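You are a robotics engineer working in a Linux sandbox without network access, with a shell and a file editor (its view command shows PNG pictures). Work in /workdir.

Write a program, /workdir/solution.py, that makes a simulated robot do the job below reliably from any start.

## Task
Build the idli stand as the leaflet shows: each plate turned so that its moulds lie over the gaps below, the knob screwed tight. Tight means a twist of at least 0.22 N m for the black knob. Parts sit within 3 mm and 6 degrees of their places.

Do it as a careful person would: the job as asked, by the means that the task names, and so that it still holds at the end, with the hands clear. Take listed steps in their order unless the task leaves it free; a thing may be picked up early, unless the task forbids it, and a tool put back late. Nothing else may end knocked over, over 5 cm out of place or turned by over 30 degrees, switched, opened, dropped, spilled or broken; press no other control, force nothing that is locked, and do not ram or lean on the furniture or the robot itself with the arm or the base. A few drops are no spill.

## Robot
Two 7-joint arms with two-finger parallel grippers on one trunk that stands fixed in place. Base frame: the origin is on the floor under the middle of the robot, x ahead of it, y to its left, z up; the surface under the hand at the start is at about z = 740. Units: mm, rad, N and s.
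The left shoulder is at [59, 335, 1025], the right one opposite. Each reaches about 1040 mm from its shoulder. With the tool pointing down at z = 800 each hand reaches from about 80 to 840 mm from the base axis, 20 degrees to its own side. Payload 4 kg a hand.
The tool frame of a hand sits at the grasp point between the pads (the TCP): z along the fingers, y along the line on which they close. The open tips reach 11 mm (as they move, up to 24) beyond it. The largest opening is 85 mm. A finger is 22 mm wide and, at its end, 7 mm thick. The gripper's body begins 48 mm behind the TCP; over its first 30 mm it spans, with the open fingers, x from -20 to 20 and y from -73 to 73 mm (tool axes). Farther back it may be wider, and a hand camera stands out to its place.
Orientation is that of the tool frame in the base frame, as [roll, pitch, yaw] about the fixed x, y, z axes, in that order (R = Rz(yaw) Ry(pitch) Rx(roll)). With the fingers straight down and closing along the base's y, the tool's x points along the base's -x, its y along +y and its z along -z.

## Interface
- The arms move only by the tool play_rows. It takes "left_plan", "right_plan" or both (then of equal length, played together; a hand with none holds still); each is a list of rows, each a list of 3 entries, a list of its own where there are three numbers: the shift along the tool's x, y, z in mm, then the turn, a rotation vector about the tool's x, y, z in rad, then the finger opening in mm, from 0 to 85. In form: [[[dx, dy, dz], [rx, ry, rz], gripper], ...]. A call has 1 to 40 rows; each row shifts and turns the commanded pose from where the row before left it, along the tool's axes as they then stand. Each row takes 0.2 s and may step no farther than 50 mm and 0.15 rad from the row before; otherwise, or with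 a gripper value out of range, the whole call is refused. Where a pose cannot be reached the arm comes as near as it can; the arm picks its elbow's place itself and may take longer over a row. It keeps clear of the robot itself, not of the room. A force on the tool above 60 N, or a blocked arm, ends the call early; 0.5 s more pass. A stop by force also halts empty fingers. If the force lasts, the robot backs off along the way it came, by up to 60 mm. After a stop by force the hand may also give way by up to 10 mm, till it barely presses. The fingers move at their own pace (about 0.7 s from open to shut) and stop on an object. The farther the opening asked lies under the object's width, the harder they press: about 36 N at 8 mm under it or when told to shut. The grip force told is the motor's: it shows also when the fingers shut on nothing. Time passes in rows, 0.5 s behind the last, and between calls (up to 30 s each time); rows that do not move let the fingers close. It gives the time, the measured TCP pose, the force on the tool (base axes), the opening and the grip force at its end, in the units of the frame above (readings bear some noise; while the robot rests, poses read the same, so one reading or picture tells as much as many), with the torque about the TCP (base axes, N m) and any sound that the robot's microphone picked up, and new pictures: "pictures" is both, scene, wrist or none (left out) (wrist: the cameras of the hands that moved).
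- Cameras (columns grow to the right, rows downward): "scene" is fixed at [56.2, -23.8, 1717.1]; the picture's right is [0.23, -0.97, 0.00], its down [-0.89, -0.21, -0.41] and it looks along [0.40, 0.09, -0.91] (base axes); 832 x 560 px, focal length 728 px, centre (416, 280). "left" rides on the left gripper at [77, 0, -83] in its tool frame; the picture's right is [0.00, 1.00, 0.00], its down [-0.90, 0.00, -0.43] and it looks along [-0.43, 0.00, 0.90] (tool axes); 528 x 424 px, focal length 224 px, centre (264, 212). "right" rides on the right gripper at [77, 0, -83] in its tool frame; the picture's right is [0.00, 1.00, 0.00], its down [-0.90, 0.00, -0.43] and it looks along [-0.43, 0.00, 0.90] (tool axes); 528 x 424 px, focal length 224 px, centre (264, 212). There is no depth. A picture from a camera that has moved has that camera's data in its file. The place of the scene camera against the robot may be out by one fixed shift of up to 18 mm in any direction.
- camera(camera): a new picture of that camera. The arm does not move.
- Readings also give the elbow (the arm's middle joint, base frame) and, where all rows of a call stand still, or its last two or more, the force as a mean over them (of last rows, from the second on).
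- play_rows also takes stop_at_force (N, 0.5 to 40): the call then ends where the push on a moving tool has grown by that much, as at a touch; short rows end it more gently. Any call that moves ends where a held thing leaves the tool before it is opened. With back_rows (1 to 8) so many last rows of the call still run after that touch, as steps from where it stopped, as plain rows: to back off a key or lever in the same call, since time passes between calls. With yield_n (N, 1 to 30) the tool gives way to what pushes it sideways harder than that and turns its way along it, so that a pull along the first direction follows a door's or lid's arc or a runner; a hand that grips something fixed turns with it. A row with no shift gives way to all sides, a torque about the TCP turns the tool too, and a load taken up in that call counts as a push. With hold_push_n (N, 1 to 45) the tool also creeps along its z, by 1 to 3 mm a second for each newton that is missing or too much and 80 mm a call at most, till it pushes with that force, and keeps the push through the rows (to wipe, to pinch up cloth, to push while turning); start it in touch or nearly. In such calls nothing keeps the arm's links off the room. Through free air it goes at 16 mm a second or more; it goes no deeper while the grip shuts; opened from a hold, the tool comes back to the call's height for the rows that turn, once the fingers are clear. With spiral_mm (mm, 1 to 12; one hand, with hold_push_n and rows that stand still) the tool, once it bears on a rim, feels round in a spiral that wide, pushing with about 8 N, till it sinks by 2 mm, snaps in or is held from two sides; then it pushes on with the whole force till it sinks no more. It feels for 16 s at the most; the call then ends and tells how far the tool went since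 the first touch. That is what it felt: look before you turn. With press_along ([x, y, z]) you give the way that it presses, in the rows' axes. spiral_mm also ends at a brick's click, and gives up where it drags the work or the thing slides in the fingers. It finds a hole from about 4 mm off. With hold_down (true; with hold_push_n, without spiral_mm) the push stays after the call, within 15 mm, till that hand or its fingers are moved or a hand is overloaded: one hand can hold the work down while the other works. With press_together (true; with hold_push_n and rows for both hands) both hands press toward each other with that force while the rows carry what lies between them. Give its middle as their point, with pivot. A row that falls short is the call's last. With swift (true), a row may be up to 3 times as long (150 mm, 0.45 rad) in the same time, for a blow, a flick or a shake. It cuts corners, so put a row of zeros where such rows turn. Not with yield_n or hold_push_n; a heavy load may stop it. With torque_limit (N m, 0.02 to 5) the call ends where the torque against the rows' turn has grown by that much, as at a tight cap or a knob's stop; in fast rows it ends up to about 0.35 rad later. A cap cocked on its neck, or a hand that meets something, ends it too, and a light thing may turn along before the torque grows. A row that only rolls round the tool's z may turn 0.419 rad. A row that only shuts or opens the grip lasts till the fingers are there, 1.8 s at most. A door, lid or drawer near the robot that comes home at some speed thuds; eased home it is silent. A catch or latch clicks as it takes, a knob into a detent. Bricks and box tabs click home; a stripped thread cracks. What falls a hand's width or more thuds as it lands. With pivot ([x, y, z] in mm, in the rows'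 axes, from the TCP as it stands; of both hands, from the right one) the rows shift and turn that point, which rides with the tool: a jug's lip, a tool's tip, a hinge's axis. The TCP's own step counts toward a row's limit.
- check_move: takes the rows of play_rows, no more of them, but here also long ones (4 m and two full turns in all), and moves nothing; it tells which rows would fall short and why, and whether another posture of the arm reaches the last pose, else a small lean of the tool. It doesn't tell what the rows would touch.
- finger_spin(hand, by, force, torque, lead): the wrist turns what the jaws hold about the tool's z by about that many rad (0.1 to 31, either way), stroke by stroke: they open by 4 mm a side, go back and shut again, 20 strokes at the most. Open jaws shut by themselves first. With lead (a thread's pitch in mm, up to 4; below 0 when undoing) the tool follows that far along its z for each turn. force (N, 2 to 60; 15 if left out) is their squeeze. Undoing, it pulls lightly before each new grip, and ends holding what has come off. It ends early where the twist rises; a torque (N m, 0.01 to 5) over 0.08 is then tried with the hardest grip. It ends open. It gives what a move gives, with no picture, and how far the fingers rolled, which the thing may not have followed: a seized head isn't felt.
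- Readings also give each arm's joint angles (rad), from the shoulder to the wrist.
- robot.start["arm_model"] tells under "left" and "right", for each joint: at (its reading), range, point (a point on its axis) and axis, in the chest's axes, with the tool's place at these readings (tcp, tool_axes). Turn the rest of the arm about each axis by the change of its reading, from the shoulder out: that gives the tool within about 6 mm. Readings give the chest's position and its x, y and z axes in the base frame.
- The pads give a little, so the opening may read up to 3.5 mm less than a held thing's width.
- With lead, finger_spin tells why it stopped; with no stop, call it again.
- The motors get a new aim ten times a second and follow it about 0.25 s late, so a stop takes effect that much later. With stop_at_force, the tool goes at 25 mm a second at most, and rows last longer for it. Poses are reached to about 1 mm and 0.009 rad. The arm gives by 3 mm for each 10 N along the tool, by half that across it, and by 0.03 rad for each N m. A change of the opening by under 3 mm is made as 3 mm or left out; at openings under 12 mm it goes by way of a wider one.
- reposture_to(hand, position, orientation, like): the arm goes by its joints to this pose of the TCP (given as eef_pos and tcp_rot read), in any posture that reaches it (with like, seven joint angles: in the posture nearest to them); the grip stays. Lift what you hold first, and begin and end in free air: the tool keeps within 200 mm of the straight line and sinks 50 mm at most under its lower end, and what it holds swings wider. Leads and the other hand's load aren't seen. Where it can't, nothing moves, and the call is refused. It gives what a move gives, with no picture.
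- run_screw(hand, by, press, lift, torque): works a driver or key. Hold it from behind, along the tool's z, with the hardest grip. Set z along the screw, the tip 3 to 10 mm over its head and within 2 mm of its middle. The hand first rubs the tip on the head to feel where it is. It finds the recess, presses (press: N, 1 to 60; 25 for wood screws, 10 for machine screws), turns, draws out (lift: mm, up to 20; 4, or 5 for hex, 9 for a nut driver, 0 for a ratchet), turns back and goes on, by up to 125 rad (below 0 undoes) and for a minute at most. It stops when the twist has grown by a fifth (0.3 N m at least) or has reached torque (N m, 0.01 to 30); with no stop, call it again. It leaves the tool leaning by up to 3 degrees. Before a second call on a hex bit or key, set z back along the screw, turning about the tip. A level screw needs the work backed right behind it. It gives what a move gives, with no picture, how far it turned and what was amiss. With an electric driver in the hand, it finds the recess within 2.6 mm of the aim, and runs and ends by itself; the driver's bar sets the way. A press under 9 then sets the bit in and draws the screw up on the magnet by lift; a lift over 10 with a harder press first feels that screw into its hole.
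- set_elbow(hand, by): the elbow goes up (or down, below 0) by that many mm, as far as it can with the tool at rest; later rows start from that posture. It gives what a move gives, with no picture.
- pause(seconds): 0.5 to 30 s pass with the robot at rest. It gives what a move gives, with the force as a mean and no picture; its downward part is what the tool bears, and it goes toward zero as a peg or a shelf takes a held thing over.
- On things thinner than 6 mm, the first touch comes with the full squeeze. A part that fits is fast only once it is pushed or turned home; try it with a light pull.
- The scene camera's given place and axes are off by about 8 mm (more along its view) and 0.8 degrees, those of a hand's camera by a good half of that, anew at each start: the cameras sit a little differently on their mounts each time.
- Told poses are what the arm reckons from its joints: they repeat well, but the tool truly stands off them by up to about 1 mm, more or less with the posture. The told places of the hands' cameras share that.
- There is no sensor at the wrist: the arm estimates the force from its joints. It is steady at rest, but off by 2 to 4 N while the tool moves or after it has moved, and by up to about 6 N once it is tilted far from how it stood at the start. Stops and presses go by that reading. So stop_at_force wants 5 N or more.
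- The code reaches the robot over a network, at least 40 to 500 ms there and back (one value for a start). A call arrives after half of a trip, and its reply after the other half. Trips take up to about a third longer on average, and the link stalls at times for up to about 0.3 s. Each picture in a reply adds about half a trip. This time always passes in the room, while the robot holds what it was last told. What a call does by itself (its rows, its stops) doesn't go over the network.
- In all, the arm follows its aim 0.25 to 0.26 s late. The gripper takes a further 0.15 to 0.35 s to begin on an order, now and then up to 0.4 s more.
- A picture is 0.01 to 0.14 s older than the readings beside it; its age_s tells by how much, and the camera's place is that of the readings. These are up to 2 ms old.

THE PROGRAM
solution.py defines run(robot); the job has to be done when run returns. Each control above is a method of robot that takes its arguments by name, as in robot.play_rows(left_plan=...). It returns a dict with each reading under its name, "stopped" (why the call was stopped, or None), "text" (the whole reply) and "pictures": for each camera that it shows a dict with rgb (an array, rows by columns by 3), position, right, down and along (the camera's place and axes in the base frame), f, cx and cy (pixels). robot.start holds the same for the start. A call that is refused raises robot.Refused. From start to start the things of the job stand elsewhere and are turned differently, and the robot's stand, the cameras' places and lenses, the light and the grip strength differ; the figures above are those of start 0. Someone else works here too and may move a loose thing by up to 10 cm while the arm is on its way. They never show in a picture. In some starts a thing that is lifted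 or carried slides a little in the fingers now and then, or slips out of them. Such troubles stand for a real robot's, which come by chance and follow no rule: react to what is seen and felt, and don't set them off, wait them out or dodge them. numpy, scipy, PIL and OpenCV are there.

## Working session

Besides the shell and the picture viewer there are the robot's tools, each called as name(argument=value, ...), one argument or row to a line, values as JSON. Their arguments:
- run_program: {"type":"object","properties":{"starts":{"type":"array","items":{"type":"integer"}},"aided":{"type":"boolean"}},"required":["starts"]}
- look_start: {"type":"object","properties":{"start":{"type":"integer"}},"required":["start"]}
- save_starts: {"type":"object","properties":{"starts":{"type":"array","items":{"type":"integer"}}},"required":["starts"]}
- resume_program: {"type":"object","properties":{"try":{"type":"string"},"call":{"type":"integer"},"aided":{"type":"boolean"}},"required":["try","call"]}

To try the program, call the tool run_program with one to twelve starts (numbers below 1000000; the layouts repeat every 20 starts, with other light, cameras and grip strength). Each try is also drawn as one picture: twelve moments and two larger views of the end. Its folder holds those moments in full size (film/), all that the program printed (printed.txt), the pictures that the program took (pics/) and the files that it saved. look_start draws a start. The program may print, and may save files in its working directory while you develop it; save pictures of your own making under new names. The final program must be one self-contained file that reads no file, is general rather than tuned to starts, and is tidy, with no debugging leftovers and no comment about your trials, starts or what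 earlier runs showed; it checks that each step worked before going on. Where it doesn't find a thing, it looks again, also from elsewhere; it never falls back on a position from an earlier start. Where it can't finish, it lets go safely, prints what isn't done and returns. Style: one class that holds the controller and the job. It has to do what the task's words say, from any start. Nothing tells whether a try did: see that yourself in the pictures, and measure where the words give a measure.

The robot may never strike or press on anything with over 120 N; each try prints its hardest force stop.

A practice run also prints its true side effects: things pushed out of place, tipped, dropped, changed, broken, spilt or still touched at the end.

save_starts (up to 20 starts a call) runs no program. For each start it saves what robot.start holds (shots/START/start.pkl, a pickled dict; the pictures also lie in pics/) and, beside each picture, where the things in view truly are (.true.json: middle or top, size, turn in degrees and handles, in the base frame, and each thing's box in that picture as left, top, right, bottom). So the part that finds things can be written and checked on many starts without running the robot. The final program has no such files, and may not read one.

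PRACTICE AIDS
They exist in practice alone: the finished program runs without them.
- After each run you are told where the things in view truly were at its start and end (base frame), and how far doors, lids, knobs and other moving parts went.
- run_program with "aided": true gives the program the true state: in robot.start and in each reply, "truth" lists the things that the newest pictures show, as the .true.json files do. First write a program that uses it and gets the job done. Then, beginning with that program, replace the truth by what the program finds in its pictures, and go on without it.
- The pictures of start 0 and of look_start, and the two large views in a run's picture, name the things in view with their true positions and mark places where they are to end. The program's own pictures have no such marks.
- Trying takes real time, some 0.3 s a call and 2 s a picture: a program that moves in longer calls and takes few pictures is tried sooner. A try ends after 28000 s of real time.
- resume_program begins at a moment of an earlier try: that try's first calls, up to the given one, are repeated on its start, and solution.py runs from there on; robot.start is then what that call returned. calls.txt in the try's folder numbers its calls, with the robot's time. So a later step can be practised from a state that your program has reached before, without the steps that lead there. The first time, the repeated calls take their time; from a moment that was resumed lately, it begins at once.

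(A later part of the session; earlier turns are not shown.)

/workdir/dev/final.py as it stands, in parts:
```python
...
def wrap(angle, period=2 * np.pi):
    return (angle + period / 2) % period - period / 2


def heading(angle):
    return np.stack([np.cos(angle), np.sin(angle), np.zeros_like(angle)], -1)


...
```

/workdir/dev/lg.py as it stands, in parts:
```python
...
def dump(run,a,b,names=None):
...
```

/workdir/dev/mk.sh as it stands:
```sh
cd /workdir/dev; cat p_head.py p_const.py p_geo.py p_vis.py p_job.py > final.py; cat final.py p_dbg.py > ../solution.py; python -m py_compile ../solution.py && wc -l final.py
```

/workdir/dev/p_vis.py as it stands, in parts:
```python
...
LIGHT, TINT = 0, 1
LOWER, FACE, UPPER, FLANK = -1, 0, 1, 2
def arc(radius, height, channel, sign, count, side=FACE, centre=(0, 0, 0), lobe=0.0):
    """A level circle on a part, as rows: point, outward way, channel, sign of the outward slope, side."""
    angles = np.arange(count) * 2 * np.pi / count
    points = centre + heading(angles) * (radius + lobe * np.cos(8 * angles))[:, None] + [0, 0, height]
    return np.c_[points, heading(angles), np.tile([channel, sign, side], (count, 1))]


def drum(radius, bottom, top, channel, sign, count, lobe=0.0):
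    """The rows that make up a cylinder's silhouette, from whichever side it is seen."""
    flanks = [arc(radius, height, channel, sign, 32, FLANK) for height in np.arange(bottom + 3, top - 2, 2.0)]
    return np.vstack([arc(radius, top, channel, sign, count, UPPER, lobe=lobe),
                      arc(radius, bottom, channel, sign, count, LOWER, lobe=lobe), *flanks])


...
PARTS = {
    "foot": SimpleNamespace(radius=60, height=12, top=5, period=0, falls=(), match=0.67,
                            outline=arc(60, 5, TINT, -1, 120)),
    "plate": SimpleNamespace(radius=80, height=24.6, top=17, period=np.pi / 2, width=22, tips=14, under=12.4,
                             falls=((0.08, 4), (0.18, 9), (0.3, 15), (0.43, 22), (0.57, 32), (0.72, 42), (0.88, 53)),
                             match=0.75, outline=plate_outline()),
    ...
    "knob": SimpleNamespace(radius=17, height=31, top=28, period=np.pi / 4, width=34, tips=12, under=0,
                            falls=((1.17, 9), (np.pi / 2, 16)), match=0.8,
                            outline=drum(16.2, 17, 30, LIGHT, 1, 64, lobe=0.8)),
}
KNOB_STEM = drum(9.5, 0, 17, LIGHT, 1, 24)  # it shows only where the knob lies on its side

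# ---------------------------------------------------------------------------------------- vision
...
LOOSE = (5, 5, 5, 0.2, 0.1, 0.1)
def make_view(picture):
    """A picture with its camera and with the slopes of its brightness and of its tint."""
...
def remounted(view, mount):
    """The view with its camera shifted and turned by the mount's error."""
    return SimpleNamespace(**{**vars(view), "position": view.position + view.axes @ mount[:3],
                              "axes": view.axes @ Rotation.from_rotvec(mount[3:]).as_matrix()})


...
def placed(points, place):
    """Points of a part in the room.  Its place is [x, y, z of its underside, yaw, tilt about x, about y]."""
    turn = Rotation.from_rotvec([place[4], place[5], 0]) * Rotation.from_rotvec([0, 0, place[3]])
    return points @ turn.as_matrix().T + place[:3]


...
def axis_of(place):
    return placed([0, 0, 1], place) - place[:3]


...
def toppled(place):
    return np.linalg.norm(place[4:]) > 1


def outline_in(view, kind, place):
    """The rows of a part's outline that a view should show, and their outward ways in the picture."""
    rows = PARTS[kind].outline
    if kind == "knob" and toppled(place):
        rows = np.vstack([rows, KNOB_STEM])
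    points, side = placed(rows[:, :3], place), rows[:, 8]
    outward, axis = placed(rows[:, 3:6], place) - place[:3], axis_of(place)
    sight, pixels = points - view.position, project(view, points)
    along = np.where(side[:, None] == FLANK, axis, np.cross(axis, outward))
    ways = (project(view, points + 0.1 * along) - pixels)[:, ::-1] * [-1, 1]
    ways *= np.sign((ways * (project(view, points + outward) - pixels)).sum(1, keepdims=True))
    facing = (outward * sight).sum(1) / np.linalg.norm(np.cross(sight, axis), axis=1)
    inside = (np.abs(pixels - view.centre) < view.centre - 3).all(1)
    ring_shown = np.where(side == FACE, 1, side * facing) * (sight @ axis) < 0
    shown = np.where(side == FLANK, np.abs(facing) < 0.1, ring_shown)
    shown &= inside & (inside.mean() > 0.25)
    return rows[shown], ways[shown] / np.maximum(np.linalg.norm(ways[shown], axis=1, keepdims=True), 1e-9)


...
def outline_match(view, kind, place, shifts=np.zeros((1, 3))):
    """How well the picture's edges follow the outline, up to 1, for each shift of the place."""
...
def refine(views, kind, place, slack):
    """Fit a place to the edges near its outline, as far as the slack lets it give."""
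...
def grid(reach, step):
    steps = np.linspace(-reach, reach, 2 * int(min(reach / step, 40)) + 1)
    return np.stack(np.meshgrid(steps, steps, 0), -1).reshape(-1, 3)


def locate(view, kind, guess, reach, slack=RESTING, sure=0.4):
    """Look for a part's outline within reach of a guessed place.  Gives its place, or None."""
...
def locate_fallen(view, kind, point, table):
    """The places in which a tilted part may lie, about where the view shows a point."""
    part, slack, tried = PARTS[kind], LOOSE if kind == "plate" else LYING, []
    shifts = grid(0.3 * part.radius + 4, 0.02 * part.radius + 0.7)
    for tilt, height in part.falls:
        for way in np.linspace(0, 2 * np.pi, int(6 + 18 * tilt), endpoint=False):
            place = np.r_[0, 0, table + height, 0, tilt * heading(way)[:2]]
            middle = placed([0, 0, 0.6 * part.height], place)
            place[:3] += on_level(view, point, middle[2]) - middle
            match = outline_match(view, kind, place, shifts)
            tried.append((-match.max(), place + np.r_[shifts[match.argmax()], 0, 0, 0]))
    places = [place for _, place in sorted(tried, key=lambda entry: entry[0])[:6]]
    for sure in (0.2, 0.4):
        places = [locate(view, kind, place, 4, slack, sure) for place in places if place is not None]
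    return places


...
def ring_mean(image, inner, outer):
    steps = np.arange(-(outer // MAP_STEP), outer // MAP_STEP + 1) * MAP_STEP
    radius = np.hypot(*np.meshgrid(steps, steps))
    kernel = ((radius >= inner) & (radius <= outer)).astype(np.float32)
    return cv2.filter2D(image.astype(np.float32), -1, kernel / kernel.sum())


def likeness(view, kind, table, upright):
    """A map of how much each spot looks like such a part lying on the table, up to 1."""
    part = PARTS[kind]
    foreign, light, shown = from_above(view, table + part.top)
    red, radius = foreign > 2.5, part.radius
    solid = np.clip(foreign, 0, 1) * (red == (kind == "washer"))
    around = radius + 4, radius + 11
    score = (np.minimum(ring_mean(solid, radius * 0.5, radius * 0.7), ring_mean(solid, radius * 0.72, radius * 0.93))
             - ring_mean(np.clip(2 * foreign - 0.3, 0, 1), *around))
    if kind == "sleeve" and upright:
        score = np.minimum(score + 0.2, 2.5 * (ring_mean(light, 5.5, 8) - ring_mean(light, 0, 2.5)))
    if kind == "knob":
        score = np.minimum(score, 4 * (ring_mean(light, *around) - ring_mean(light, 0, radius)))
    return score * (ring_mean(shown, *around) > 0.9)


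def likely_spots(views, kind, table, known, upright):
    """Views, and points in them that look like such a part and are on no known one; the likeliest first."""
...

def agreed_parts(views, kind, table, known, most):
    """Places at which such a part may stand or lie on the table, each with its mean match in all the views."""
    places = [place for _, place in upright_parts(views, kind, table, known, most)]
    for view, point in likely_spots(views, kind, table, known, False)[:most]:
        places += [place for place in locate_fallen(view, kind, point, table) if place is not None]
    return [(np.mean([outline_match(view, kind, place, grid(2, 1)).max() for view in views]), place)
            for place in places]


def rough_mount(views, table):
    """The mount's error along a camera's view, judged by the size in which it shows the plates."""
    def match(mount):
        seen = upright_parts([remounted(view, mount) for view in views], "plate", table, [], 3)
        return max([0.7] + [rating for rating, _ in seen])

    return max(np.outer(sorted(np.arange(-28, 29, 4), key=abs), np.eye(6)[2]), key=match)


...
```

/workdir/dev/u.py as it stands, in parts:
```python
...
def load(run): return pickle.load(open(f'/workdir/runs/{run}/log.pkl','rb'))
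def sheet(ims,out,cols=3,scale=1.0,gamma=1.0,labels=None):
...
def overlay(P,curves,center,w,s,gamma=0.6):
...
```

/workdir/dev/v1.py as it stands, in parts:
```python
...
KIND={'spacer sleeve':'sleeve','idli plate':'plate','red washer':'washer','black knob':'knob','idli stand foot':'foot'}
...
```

View /workdir/dev/o.png

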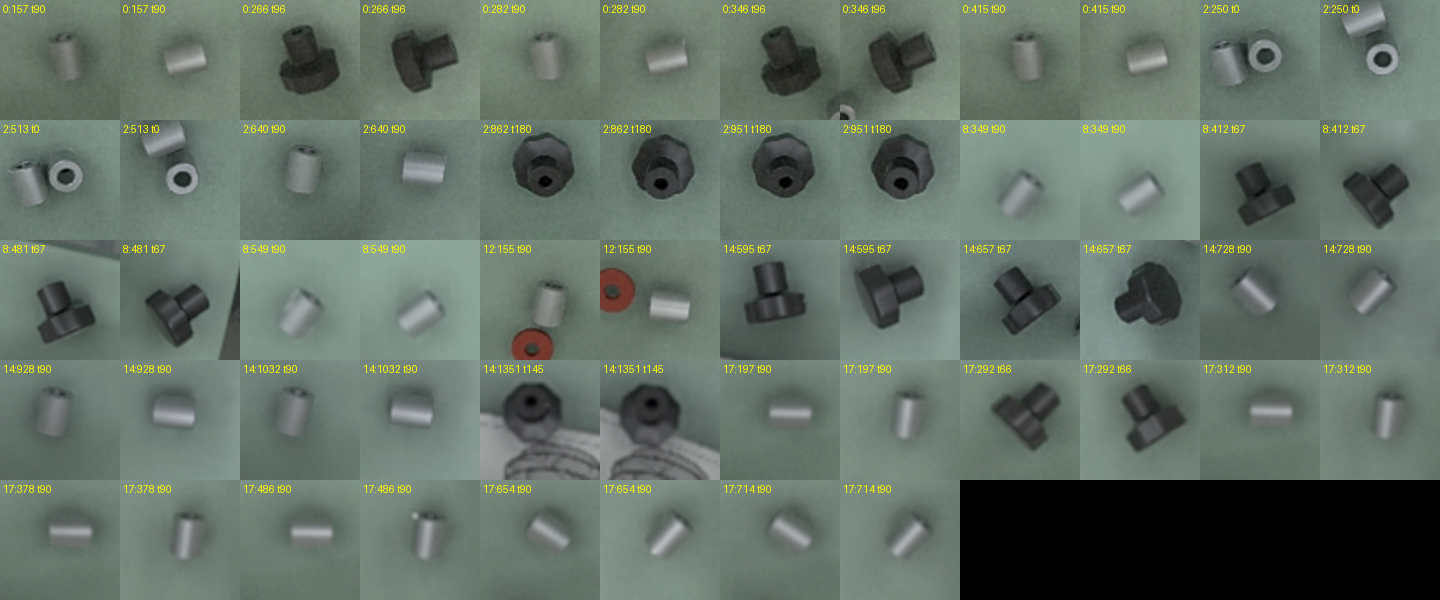

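```bash
cd /workdir/dev; cat > v3.py <<'E'
exec(open('v1.py').read().split("if __name__")[0])
import pickle
D=pickle.load(open('near.pkl','rb'))
base=PARTS['sleeve'].outline.copy()
def flank(r,ch,sg): return np.vstack([arc(r,h,ch,sg,32,FLANK) for h in np.arange(3,20,2.)])
def ends(r,ch,sg): return np.vstack([arc(r,22,ch,sg,32,UPPER),arc(r,0,ch,sg,32,LOWER)])
O={'base':base,'tint':drum(9,0,22,TINT,-1,32),'light0':drum(9,0,22,LIGHT,0,32),'fT':flank(9,TINT,-1),'eT':ends(9,TINT,-1),'eL':ends(9,LIGHT,-1),'fL9':flank(9,LIGHT,-1),'fL5':flank(5,LIGHT,-1),'fT7':flank(7,TINT,-1)}
print(list(O))
for d in D:
    L=[t for t in d['near'] if 'sleeve' in t['name'] and t['tilt']>45]
    if not L: continue
    t=L[0]; V=[remounted(make_view(p),d['M'][p['cam']]) for p in d['pics']]
    def pl(a):
        p=np.r_[t['centre'][:2],d['table']+9,0,np.pi/2*heading(a-np.pi/2+np.pi)[:2]]; p[:3]-=11*axis_of(p); return p
    PARTS['sleeve'].outline=np.vstack([O['tint'],O['fL5'],O['eL']]); A=np.radians(np.arange(0,360,6.))
    sc=[np.mean([outline_match(v,'sleeve',pl(a),grid(2,1)) for v in V],0).max() for a in A]; a=A[np.argmax(sc)]
    out=[]
    for k,o in O.items():
        PARTS['sleeve'].outline=o; out.append(np.mean([outline_match(v,'sleeve',pl(a),grid(2,1)) for v in V],0).max())
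    print(d['run'][9:],d['i'],t['yaw'],round(np.degrees(a)),'best %.2f  at90 %.2f'%(max(sc),sc[(np.argmax(sc)+15)%60]),np.array(out))
E
python v3.py
```

```text
['base', 'tint', 'light0', 'fT', 'eT', 'eL', 'fL9', 'fL5', 'fT7']
0 157 -69.0 24 best 0.40  at90 0.12 [0.48 0.56 0.47 0.53 0.59 0.11 0.3  0.7  0.52]
0 282 -69.0 18 best 0.44  at90 0.09 [0.52 0.57 0.53 0.55 0.59 0.11 0.27 0.78 0.5 ]
0 415 -69.0 204 best 0.38  at90 0.09 [0.45 0.54 0.53 0.53 0.55 0.01 0.25 0.79 0.54]
2 250 119.0 24 best 0.39  at90 0.14 [0.49 0.47 0.52 0.38 0.53 0.14 0.59 0.8  0.25]
2 513 119.0 24 best 0.42  at90 0.12 [0.47 0.46 0.5  0.32 0.55 0.22 0.46 0.83 0.28]
2 640 90.0 0 best 0.41  at90 0.10 [0.48 0.43 0.53 0.33 0.5  0.2  0.61 0.84 0.4 ]
8 349 -110.0 342 best 0.51  at90 0.14 [ 0.68  0.77  0.6   0.78  0.77 -0.04  0.35  0.93  0.74]
8 549 -110.0 162 best 0.53  at90 0.22 [ 0.65  0.79  0.62  0.81  0.79 -0.02  0.35  0.9   0.78]
12 155 -89.0 354 best 0.42  at90 0.07 [0.37 0.43 0.54 0.45 0.42 0.18 0.48 0.84 0.46]
14 728 146.0 60 best 0.36  at90 0.09 [0.48 0.48 0.48 0.47 0.5  0.19 0.22 0.72 0.43]
14 928 -89.0 0 best 0.36  at90 0.05 [0.49 0.51 0.49 0.46 0.54 0.05 0.2  0.75 0.53]
14 1032 -90.0 0 best 0.38  at90 0.08 [0.51 0.52 0.5  0.49 0.54 0.07 0.16 0.78 0.57]
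17 197 168.0 72 best 0.38  at90 0.10 [0.46 0.55 0.36 0.56 0.54 0.1  0.26 0.7  0.58]
17 312 168.0 78 best 0.43  at90 0.13 [0.5  0.58 0.37 0.6  0.57 0.1  0.31 0.75 0.6 ]
17 378 168.0 72 best 0.37  at90 0.10 [0.47 0.55 0.37 0.56 0.53 0.08 0.09 0.62 0.58]
17 486 168.0 78 best 0.43  at90 0.11 [0.49 0.58 0.37 0.6  0.57 0.08 0.29 0.76 0.61]
17 654 133.0 240 best 0.34  at90 0.09 [0.38 0.47 0.44 0.43 0.51 0.03 0.22 0.69 0.48]
17 714 133.0 240 best 0.35  at90 0.09 [0.36 0.47 0.4  0.41 0.5  0.07 0.23 0.72 0.48]
```

```bash
cd /workdir/dev; python - <<'E'
def sub(f,a,b):
    s=open(f).read(); assert s.count(a)==1,(f,a,s.count(a)); open(f,'w').write(s.replace(a,b))
sub('p_vis.py','''KNOB_STEM = drum(9.5, 0, 17, LIGHT, 1, 24)  # it shows only where the knob lies on its side
''','''# What shows besides where a part lies on its side: the knob's stem, and the gleam along a sleeve.
WHEN_TOPPLED = {"knob": drum(9.5, 0, 17, LIGHT, 1, 24),
                "sleeve": np.vstack([arc(5, height, LIGHT, -1, 32, FLANK) for height in np.arange(3, 20, 1.0)])}
''')
sub('p_vis.py','''    if kind == "knob" and toppled(place):
        rows = np.vstack([rows, KNOB_STEM])
''','''    if kind in WHEN_TOPPLED and toppled(place):
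        rows = np.vstack([rows, WHEN_TOPPLED[kind]])
''')
E
sh mk.sh; cat > v4.py <<'E'
exec(open('v1.py').read().split("if __name__")[0])
import pickle,time
from multiprocessing import Pool
D=pickle.load(open('near.pkl','rb'))
def one(d):
    V=[remounted(make_view(p),d['M'][p['cam']]) for p in d['pics']]; out=''
    for kind in ('sleeve','knob'):
        t0=time.time()
        ly=[t for t in d['T'] if t['tilt']>45 and KIND[t['name']]==kind]
        known=[(KIND[t['name']],np.r_[t['centre'][:2],max(t['foot_top_z'][0],d['table']) if 'foot' not in t['name'] else d['table'],0,0,0]) for t in d['T'] if t['tilt']<=45]
        R=sorted(agreed_parts(V,kind,d['table'],known,4),key=lambda r:-r[0])
        def err(p):
            mid=placed([0,0,PARTS[kind].height/2],p)
            return min([(np.linalg.norm(mid[:2]-t['centre'][:2]),t) for t in ly]+[(99,None)],key=lambda e:e[0])
        tr=[(r,p) for r,p in R if err(p)[0]<9]; fa=[(r,p) for r,p in R if err(p)[0]>=9]
        out+=' | %s '%kind[0]
        isnear=any(t in d['near'] for t in ly)
        if tr: r,p=tr[0]; e,t=err(p); out+='%s %.2f e%.1f a%.0f t%.0f/%d'%('TRUE' if t in d['near'] else 'far ',r,e,np.degrees(wrap(np.arctan2(*axis_of(p)[1::-1])-np.radians(t['yaw']+90),np.pi)),np.degrees(np.linalg.norm(p[4:])),t['tilt'])
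        elif isnear: out+='MISS'
        if fa: out+=' false %.2f (%d,%d,t%.1f)'%(fa[0][0],*fa[0][1][:2],np.linalg.norm(fa[0][1][4:]))
    return '%s:%d %s%s'%(d['run'][9:],d['i'],d['pt'][:2],out)
for l in Pool(2).imap(one,D): print(l,flush=True)
E
time OMP_NUM_THREADS=1 python v4.py
```

```text
1252 final.py
0:149 [464. 494.] | s  false 0.43 (457,484,t1.6) | k  false 0.42 (465,487,t0.0)
0:157 [421. 102.] | s TRUE 0.58 e0.7 a-2 t93/90 false 0.40 (350,-3,t1.6) | k 
0:165 [394. 426.] | s  false 0.38 (388,432,t1.6) | k 
0:173 [424. 399.] | s  false 0.38 (383,447,t1.6) | k 
0:181 [457. 384.] | s  false 0.42 (379,519,t1.6) | k  false 0.51 (461,489,t0.0)
0:189 [378. 456.] | s  false 0.30 (481,499,t1.6) | k  false 0.51 (460,490,t0.0)
0:250 [ 650. -600.] | s  false 0.26 (432,-541,t1.6) | k  false 0.21 (453,-530,t1.6)
0:258 [ 334. -576.] | s  | k  false 0.41 (400,-525,t1.6)
0:266 [388. -82.] | s  false 0.39 (366,-82,t1.6) | k TRUE 0.67 e1.0 a1 t90/96 false 0.49 (409,-62,t1.6)
0:282 [427.  90.] | s TRUE 0.58 e0.5 a-2 t92/90 false 0.25 (387,-80,t1.6) | k far  0.26 e7.6 a26 t67/96
0:336 [ 652. -598.] | s  false 0.21 (476,-541,t1.6) | k  false 0.21 (524,-530,t1.2)
0:346 [306. -46.] | s  false 0.42 (293,-56,t1.6) | k TRUE 0.66 e0.7 a3 t90/96 false 0.50 (333,-33,t1.6)
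0:415 [428.  90.] | s TRUE 0.59 e0.4 a-0 t93/90 false 0.37 (365,77,t1.6) | k  false 0.29 (253,129,t1.2)
2:146 [518. 444.] | s  false 0.43 (508,434,t1.6) | k  false 0.43 (533,453,t1.2)
2:250 [320. -44.] | s TRUE 0.57 e1.4 a0 t91/90 | k 
2:513 [322. -44.] | s TRUE 0.58 e1.5 a-0 t96/90 | k 
2:640 [445. -99.] | s TRUE 0.62 e1.3 a-2 t94/90 | k 
2:854 [450. 486.] | s  | k 
2:862 [644.  99.] | s  false 0.34 (657,119,t0.0) | k TRUE 0.53 e4.0 a-84 t67/180
2:870 [442. 381.] | s  | k  false 0.39 (540,440,t1.2)
2:878 [432. 453.] | s  | k  false 0.40 (511,461,t1.2)
2:951 [646.  99.] | s  false 0.37 (658,118,t0.0) | k TRUE 0.50 e4.7 a-80 t67/180
7:147 [464. 495.] | s  false 0.44 (460,484,t1.6) | k  false 0.44 (484,500,t1.2)
7:245 [472. 490.] | s  false 0.44 (467,479,t1.6) | k  false 0.46 (487,504,t1.2)
7:1090 [493. 480.] | s  false 0.45 (487,468,t1.6) | k  false 0.49 (511,490,t1.3)
8:147 [566. 492.] | s  false 0.46 (559,483,t1.6) | k  false 0.48 (566,486,t0.0)
8:245 [571. 490.] | s  false 0.46 (565,481,t1.6) | k  false 0.50 (576,511,t1.3)
8:349 [696.   9.] | s TRUE 0.75 e0.9 a0 t93/90 false 0.51 (575,383,t1.7) | k  false 0.44 (696,-2,t1.2)
8:412 [472. -26.] | s far  0.70 e2.2 a2 t90/90 false 0.36 (460,-46,t1.6) | k TRUE 0.62 e1.1 a-7 t68/67
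8:481 [344. -42.] | s  false 0.43 (326,-62,t1.6) | k TRUE 0.62 e1.2 a-0 t68/67
8:549 [696.   9.] | s TRUE 0.76 e1.2 a-2 t94/90 false 0.33 (542,391,t1.6) | k  false 0.42 (695,-2,t1.2)
8:1024 [590. 480.] | s  false 0.45 (581,472,t1.6) | k  false 0.47 (597,497,t1.2)
8:1032 [394. -33.] | s  false 0.84 (340,-59,t0.0) | k  false 0.87 (402,44,t0.0)
8:1040 [502. 434.] | s  false 0.41 (496,471,t1.6) | k  false 0.49 (611,473,t1.2)
8:1048 [496. 465.] | s  false 0.41 (595,470,t1.6) | k  false 0.45 (608,468,t1.2)
8:1058 [ 608. -525.] | s  false 0.35 (588,-541,t1.6) | k 
8:1066 [526. 394.] | s  false 0.39 (506,434,t1.6) | k 
8:1127 [414.  48.] | s  false 0.83 (340,-58,t0.0) | k  false 0.64 (403,42,t1.2)
8:1153 [408.  54.] | s  false 0.79 (340,-58,t0.0) | k  false 0.62 (404,41,t1.2)
8:1161 [499. 483.] | s  false 0.34 (585,470,t1.6) | k  false 0.41 (605,464,t1.2)
8:1237 [510. 417.] | s  false 0.37 (504,434,t1.6) | k 
8:1245 [540. 384.] | s  false 0.41 (508,430,t1.6) | k 
9:146 [468. 495.] | s  false 0.42 (456,485,t1.6) | k  false 0.42 (470,510,t1.2)
9:196 [468. 490.] | s  false 0.41 (460,481,t1.6) | k  false 0.41 (469,508,t1.2)
9:245 [470. 494.] | s  false 0.41 (463,479,t1.6) | k  false 0.41 (471,506,t1.2)
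9:294 [472. 489.] | s  false 0.42 (465,478,t1.6) | k  false 0.42 (474,505,t1.2)
9:681 [492. 476.] | s  false 0.41 (482,465,t1.6) | k  false 0.38 (495,491,t1.2)
9:923 [502. 468.] | s  false 0.41 (493,456,t1.6) | k  false 0.42 (516,478,t1.2)
9:1144 [510. 460.] | s  false 0.41 (501,450,t1.6) | k  false 0.34 (531,452,t1.2)
12:147 [463. 392.] | s  false 0.42 (454,385,t1.6) | k  false 0.43 (481,400,t1.2)
12:155 [290.  -2.] | s TRUE 0.63 e1.0 a-2 t92/90 false 0.26 (254,-179,t1.7) | k  false 0.37 (266,-128,t1.2)
12:240 [268. -86.] | s  false 0.78 (257,-188,t0.0) | k  false 0.64 (262,-103,t1.6)
12:392 [ 290. -189.] | s  false 0.67 (352,-253,t0.0) | k  false 0.25 (246,-350,t1.2)
14:146 [514. 548.] | s  false 0.41 (509,534,t1.6) | k  false 0.42 (535,547,t1.2)
14:595 [668.  52.] | s  false 0.41 (663,43,t1.6) | k TRUE 0.61 e0.6 a-10 t67/67
14:657 [318.  80.] | s far  0.56 e0.2 a-1 t90/90 false 0.38 (309,78,t1.6) | k TRUE 0.64 e1.5 a-13 t67/67 false 0.34 (349,92,t1.2)
14:728 [352. 126.] | s TRUE 0.56 e0.5 a1 t90/90 | k 
14:928 [614. 213.] | s TRUE 0.57 e0.2 a-0 t90/90 false 0.45 (604,469,t1.6) | k  false 0.26 (686,7,t1.6)
14:1032 [616. 218.] | s TRUE 0.58 e0.6 a1 t93/90 | k  false 0.28 (664,47,t1.6)
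14:1190 [534. 534.] | s  false 0.41 (542,536,t1.6) | k  false 0.46 (538,548,t1.2)
14:1351 [714.  20.] | s far  0.67 e1.4 a5 t94/90 false 0.44 (710,28,t0.0) | k TRUE 0.81 e2.4 a-73 t0/145 false 0.60 (739,31,t1.2)
14:1357 [535. 528.] | s  false 0.31 (538,518,t1.6) | k  false 0.42 (553,537,t1.2)
17:187 [514. 393.] | s  false 0.39 (505,387,t1.6) | k  false 0.35 (537,391,t1.2)
17:197 [ 490. -204.] | s TRUE 0.53 e1.7 a-2 t90/90 false 0.21 (253,-141,t2.0) | k  false 0.64 (652,-206,t1.2)
17:207 [427. 368.] | s  | k  false 0.40 (533,382,t1.2)
17:215 [436. 336.] | s  false 0.31 (450,319,t1.6) | k  false 0.40 (535,387,t1.2)
17:223 [436. 426.] | s  | k 
17:231 [470. 300.] | s  false 0.36 (437,341,t1.6) | k 
17:292 [ 634. -189.] | s far  0.61 e0.7 a-0 t90/90 false 0.40 (647,-198,t1.6) | k TRUE 0.60 e2.4 a-43 t67/66
17:312 [ 492. -204.] | s TRUE 0.54 e1.2 a2 t90/90 false 0.44 (636,-211,t1.6) | k far  0.59 e2.6 a-51 t67/66
17:378 [ 492. -204.] | s TRUE 0.51 e4.2 a1 t91/90 | k  false 0.45 (426,-37,t1.2)
17:388 [442. 327.] | s  false 0.38 (437,335,t1.6) | k 
17:486 [ 490. -204.] | s TRUE 0.55 e4.2 a1 t90/90 | k  false 0.31 (427,-78,t1.6)
17:520 [450. 444.] | s  false 0.35 (529,394,t1.6) | k 
17:654 [ 438. -165.] | s TRUE 0.59 e3.9 a2 t90/90 | k  false 0.45 (441,-41,t1.2)
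17:714 [ 438. -165.] | s TRUE 0.51 e4.1 a10 t90/90 | k  false 0.45 (431,-38,t1.2)
real	4m34.449s
user	8m33.224s
sys	0m28.439s
```

```bash
cd /workdir/dev; cat > v5.py <<'E'
exec(open('v1.py').read().split("if __name__")[0])
import pickle
D=pickle.load(open('near.pkl','rb')); ims=[];lab=[]
for d in D:
    if (d['run'][9:],d['i']) in [('0',149),('8',147),('8',349)]:
        for p in d['pics']: ims.append(p['rgb']); lab.append(d['i'])
sheet(ims,'o.png',cols=3,gamma=0.7,labels=lab)
E
python v5.py
```

```text
(no output)
```

View /workdir/dev/o.png

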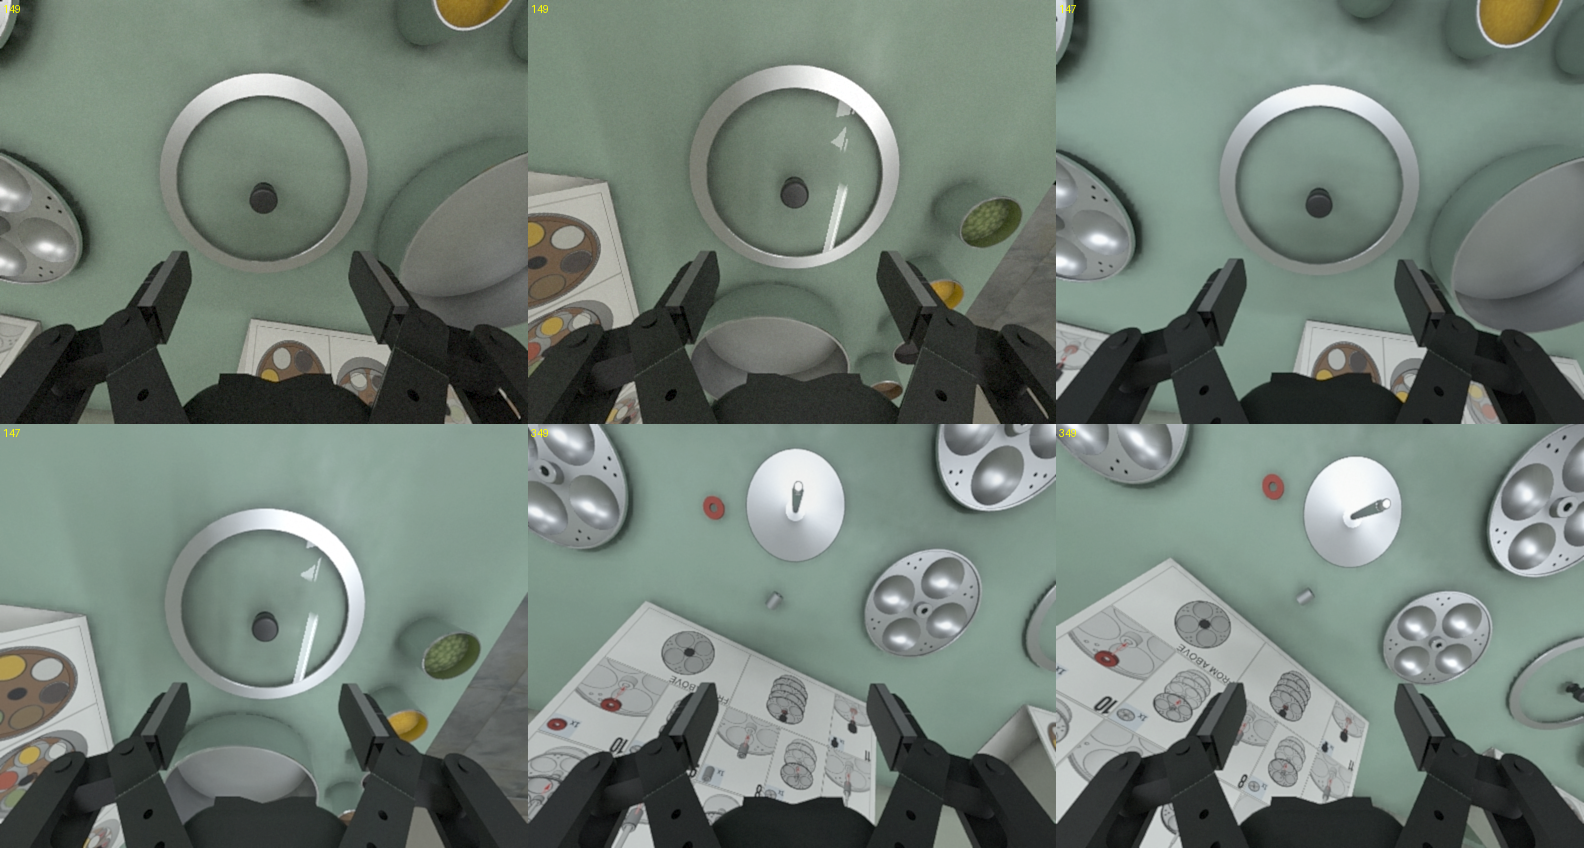

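```bash
cd /workdir/dev; python - <<'E'
def sub(f,a,b):
    s=open(f).read(); assert s.count(a)==1,(f,a,s.count(a)); open(f,'w').write(s.replace(a,b))
sub('p_vis.py','falls=((1.17, 9), (np.pi / 2, 16)), match=0.8,','falls=((1.17, 9), (1.67, 18), (np.pi, 31)), match=0.8,')
sub('p_vis.py','''    if kind == "sleeve" and upright:
        score = np.minimum(score + 0.2, 2.5 * (ring_mean(light, 5.5, 8) - ring_mean(light, 0, 2.5)))
''','''    if kind == "sleeve" and upright:
        score = np.minimum(score + 0.2, 2.5 * (ring_mean(light, 5.5, 8) - ring_mean(light, 0, 2.5)))
    if kind == "sleeve" and not upright:
        score = np.minimum(score, 0.6 + 3 * (ring_mean(light, 0, 5) - ring_mean(light, *around)))
''')
s=open('p_vis.py').read()
a=s.index('def agreed_parts('); b=s.index('def rough_mount(')
s=s[:a]+'''def agreed_parts(views, kind, table, spots):
    """Places at which such a part may stand or lie at the spots, each with its mean match in all the views."""
    places = []
    for view, point in spots:
        places += [locate(view, kind, np.r_[point[:2], table, 0, 0, 0], 5), *locate_fallen(view, kind, point, table)]
    return [(np.mean([outline_match(view, kind, place, grid(2, 1)).max() for view in views]), place)
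            for place in places if place is not None]


'''+s[b:]
s=s.replace('''        for way in np.linspace(0, 2 * np.pi, int(6 + 18 * tilt), endpoint=False):''','''        for way in np.linspace(0, 2 * np.pi, int(6 + 24 * np.sin(tilt)), endpoint=False):''')
open('p_vis.py','w').write(s)
E
sh mk.sh; python - <<'E'
s=open('/workdir/dev/v4.py').read()
s=s.replace("agreed_parts(V,kind,d['table'],known,4)","agreed_parts(V,kind,d['table'],[x for x in likely_spots(V,kind,d['table'],known,False) if np.linalg.norm((x[1]-d['pt'])[:2])<35][:4])")
s=s.replace("print(l,flush=True)","print(l,flush=True) if 'TRUE' in l or 'MISS' in l or 'false' in l else 0")
open('/workdir/dev/v4.py','w').write(s)
E
time OMP_NUM_THREADS=1 python v4.py
```

```text
1254 final.py
0:149 [464. 494.] | s  | k  false 0.47 (467,491,t3.3)
0:157 [421. 102.] | s TRUE 0.58 e0.6 a-2 t92/90 | k 
0:165 [394. 426.] | s  false 0.35 (388,432,t1.6) | k 
0:173 [424. 399.] | s  false 0.34 (409,411,t1.6) | k 
0:266 [388. -82.] | s  false 0.39 (366,-82,t1.6) | k TRUE 0.61 e1.0 a-27 t0/96 false 0.46 (409,-62,t1.7)
0:282 [427.  90.] | s TRUE 0.58 e0.3 a-1 t92/90 | k 
0:346 [306. -46.] | s  | k TRUE 0.62 e1.0 a6 t96/96 false 0.48 (334,-34,t1.7)
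0:415 [428.  90.] | s TRUE 0.59 e0.8 a-1 t93/90 | k 
2:146 [518. 444.] | s  false 0.28 (514,436,t1.6) | k  false 0.40 (517,446,t3.1)
2:250 [320. -44.] | s TRUE 0.57 e1.4 a-1 t91/90 | k 
2:513 [322. -44.] | s TRUE 0.58 e1.6 a-0 t95/90 | k 
2:640 [445. -99.] | s TRUE 0.62 e1.4 a-2 t95/90 | k 
2:862 [644.  99.] | s  | k TRUE 0.71 e0.4 a74 t180/180
2:878 [432. 453.] | s  false 0.38 (434,485,t1.6) | k 
2:951 [646.  99.] | s  false 0.33 (652,103,t1.6) | k TRUE 0.74 e0.8 a-45 t180/180
7:147 [464. 495.] | s  false 0.33 (473,485,t1.6) | k  false 0.47 (467,492,t3.3)
7:245 [472. 490.] | s  false 0.41 (478,499,t1.6) | k  false 0.49 (475,488,t3.1)
7:1090 [493. 480.] | s  | k  false 0.50 (496,478,t3.1)
8:147 [566. 492.] | s  | k  false 0.53 (568,491,t3.2)
8:245 [571. 490.] | s  false 0.32 (572,479,t1.6) | k  false 0.52 (572,490,t3.2)
8:349 [696.   9.] | s TRUE 0.75 e0.9 a-1 t93/90 | k  false 0.43 (696,-2,t1.2)
8:412 [472. -26.] | s  false 0.33 (485,-42,t1.6) | k TRUE 0.62 e0.8 a-8 t68/67
8:481 [344. -42.] | s  | k TRUE 0.62 e1.2 a0 t67/67
8:549 [696.   9.] | s TRUE 0.75 e1.1 a-3 t92/90 | k  false 0.42 (695,-2,t1.2)
8:1024 [590. 480.] | s  | k  false 0.52 (590,480,t3.2)
8:1032 [394. -33.] | s  false 0.73 (397,-61,t0.0) | k 
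8:1040 [502. 434.] | s  false 0.38 (496,478,t1.6) | k 
8:1048 [496. 465.] | s  false 0.37 (495,455,t1.6) | k 
8:1058 [ 608. -525.] | s  false 0.39 (620,-525,t1.6) | k 
8:1066 [526. 394.] | s  false 0.34 (521,410,t1.6) | k 
8:1127 [414.  48.] | s  false 0.38 (404,43,t1.6) | k  false 0.64 (403,42,t1.2)
8:1153 [408.  54.] | s  false 0.44 (403,43,t1.7) | k  false 0.63 (404,41,t1.2)
8:1245 [540. 384.] | s  false 0.36 (538,396,t1.7) | k 
9:146 [468. 495.] | s  false 0.30 (468,482,t1.6) | k  false 0.47 (467,491,t3.3)
9:196 [468. 490.] | s  false 0.30 (470,480,t1.6) | k  false 0.45 (467,490,t3.2)
9:245 [470. 494.] | s  | k  false 0.45 (470,487,t3.3)
9:294 [472. 489.] | s  | k  false 0.42 (471,481,t0.0)
9:681 [492. 476.] | s  | k  false 0.44 (491,472,t3.3)
9:923 [502. 468.] | s  | k  false 0.41 (502,465,t3.2)
9:1144 [510. 460.] | s  false 0.29 (513,449,t1.6) | k  false 0.43 (510,459,t3.2)
12:147 [463. 392.] | s  false 0.35 (469,402,t1.6) | k  false 0.45 (465,394,t3.2)
12:155 [290.  -2.] | s TRUE 0.63 e1.0 a-2 t93/90 | k 
12:240 [268. -86.] | s  | k  false 0.61 (261,-102,t1.7)
12:392 [ 290. -189.] | s  false 0.62 (278,-186,t1.7) | k 
14:146 [514. 548.] | s  false 0.37 (523,551,t1.6) | k  false 0.49 (517,542,t3.3)
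14:595 [668.  52.] | s  false 0.41 (663,43,t1.6) | k TRUE 0.61 e0.3 a-12 t68/67
14:657 [318.  80.] | s  false 0.31 (327,92,t1.7) | k TRUE 0.65 e1.5 a-13 t67/67 false 0.33 (349,91,t1.2)
14:728 [352. 126.] | s TRUE 0.56 e0.5 a1 t90/90 | k 
14:928 [614. 213.] | s TRUE 0.57 e0.2 a-0 t90/90 | k 
14:1032 [616. 218.] | s TRUE 0.58 e0.6 a1 t94/90 | k 
14:1190 [534. 534.] | s  | k  false 0.49 (533,530,t3.2)
14:1351 [714.  20.] | s  | k TRUE 0.82 e2.2 a-73 t0/145 false 0.59 (735,16,t1.2)
14:1357 [535. 528.] | s  | k  false 0.48 (536,527,t3.3)
17:187 [514. 393.] | s  | k  false 0.40 (514,387,t0.0)
17:197 [ 490. -204.] | s TRUE 0.56 e1.5 a-3 t91/90 | k 
17:215 [436. 336.] | s  false 0.37 (428,349,t1.6) | k 
17:292 [ 634. -189.] | s  false 0.39 (651,-198,t1.6) | k TRUE 0.61 e2.5 a-43 t68/66
17:312 [ 492. -204.] | s TRUE 0.56 e2.1 a-1 t90/90 | k 
17:378 [ 492. -204.] | s TRUE 0.51 e4.2 a1 t91/90 | k 
17:388 [442. 327.] | s  false 0.35 (440,331,t1.6) | k 
17:486 [ 490. -204.] | s TRUE 0.55 e4.2 a0 t90/90 | k 
17:654 [ 438. -165.] | s TRUE 0.60 e2.4 a5 t90/90 | k 
17:714 [ 438. -165.] | s TRUE 0.52 e4.1 a7 t90/90 | k 
real	2m29.717s
user	4m32.794s
sys	0m21.065s
```

```bash
cd /workdir/dev; cat > v6.py <<'E'
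exec(open('v1.py').read().split("if __name__")[0])
import pickle
D=pickle.load(open('near.pkl','rb')); ims=[];lab=[]; C=[]
for d in D:
    if (d['run'][9:],d['i']) in [('0',266),('0',346),('8',412),('14',595),('14',657),('17',292),('2',862)]:
        V=[remounted(make_view(p),d['M'][p['cam']]) for p in d['pics']]
        R=sorted(agreed_parts(V,'knob',d['table'],[x for x in likely_spots(V,'knob',d['table'],[],False) if np.linalg.norm((x[1]-d['pt'])[:2])<35][:4]),key=lambda r:-r[0])
        r,p=[x for x in R if toppled(x[1])][0]; p=refine(V,'knob',p,LOOSE); C.append((V,p))
        print(d['run'],d['i'],r,p,np.linalg.norm(p[4:]),p[2]-d['table'],[outline_match(v,'knob',p)[0].round(2) for v in V])
        for v,P in zip(V,d['pics']):
            rows,_=outline_in(v,'knob',p); Q=cal(P,d['M'][P['cam']])
            ims.append(overlay(Q,[placed(rows[:,:3],p)],placed([0,0,16],p),28,4)); lab.append(d['i'])
sheet(ims,'o.png',cols=6,labels=lab); pickle.dump(C,open('kn.pkl','wb'))
E
python v6.py
```

```text
028_start0 266 0.6004085822743316 [368.29 -84.81 756.55  -0.62  -0.77   1.41] 1.6033210396335704 15.901579035617601 [np.float64(0.66), np.float64(0.67)]
028_start0 346 0.6194049716547438 [294.47 -59.28 757.09   0.59  -0.87   1.35] 1.6069472219863763 16.441977362978264 [np.float64(0.64), np.float64(0.65)]
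028_start2 862 0.7135881206343844 [657.75 114.28 772.07   0.33   1.59  -2.7 ] 3.134231062658172 31.07200436553785 [np.float64(0.69), np.float64(0.74)]
028_start8 412 0.622114583544453 [459.95 -45.18 749.58   0.9   -0.79   0.92] 1.2103743276394743 8.280334141111325 [np.float64(0.56), np.float64(0.62)]
028_start14 595 0.6120665410389484 [663.1   43.15 747.42  -0.14  -0.48   1.08] 1.1795094905905197 6.667267308787359 [np.float64(0.59), np.float64(0.62)]
028_start14 657 0.6464828882762184 [309.73  77.16 747.55  -0.21  -0.56   1.  ] 1.1476123784435943 6.803549065125708 [np.float64(0.67), np.float64(0.63)]
028_start17 292 0.6070717509501222 [ 627.62 -185.44  749.98   -0.02    1.02    0.61] 1.1875938783692421 8.677956636127988 [np.float64(0.54), np.float64(0.57)]
```

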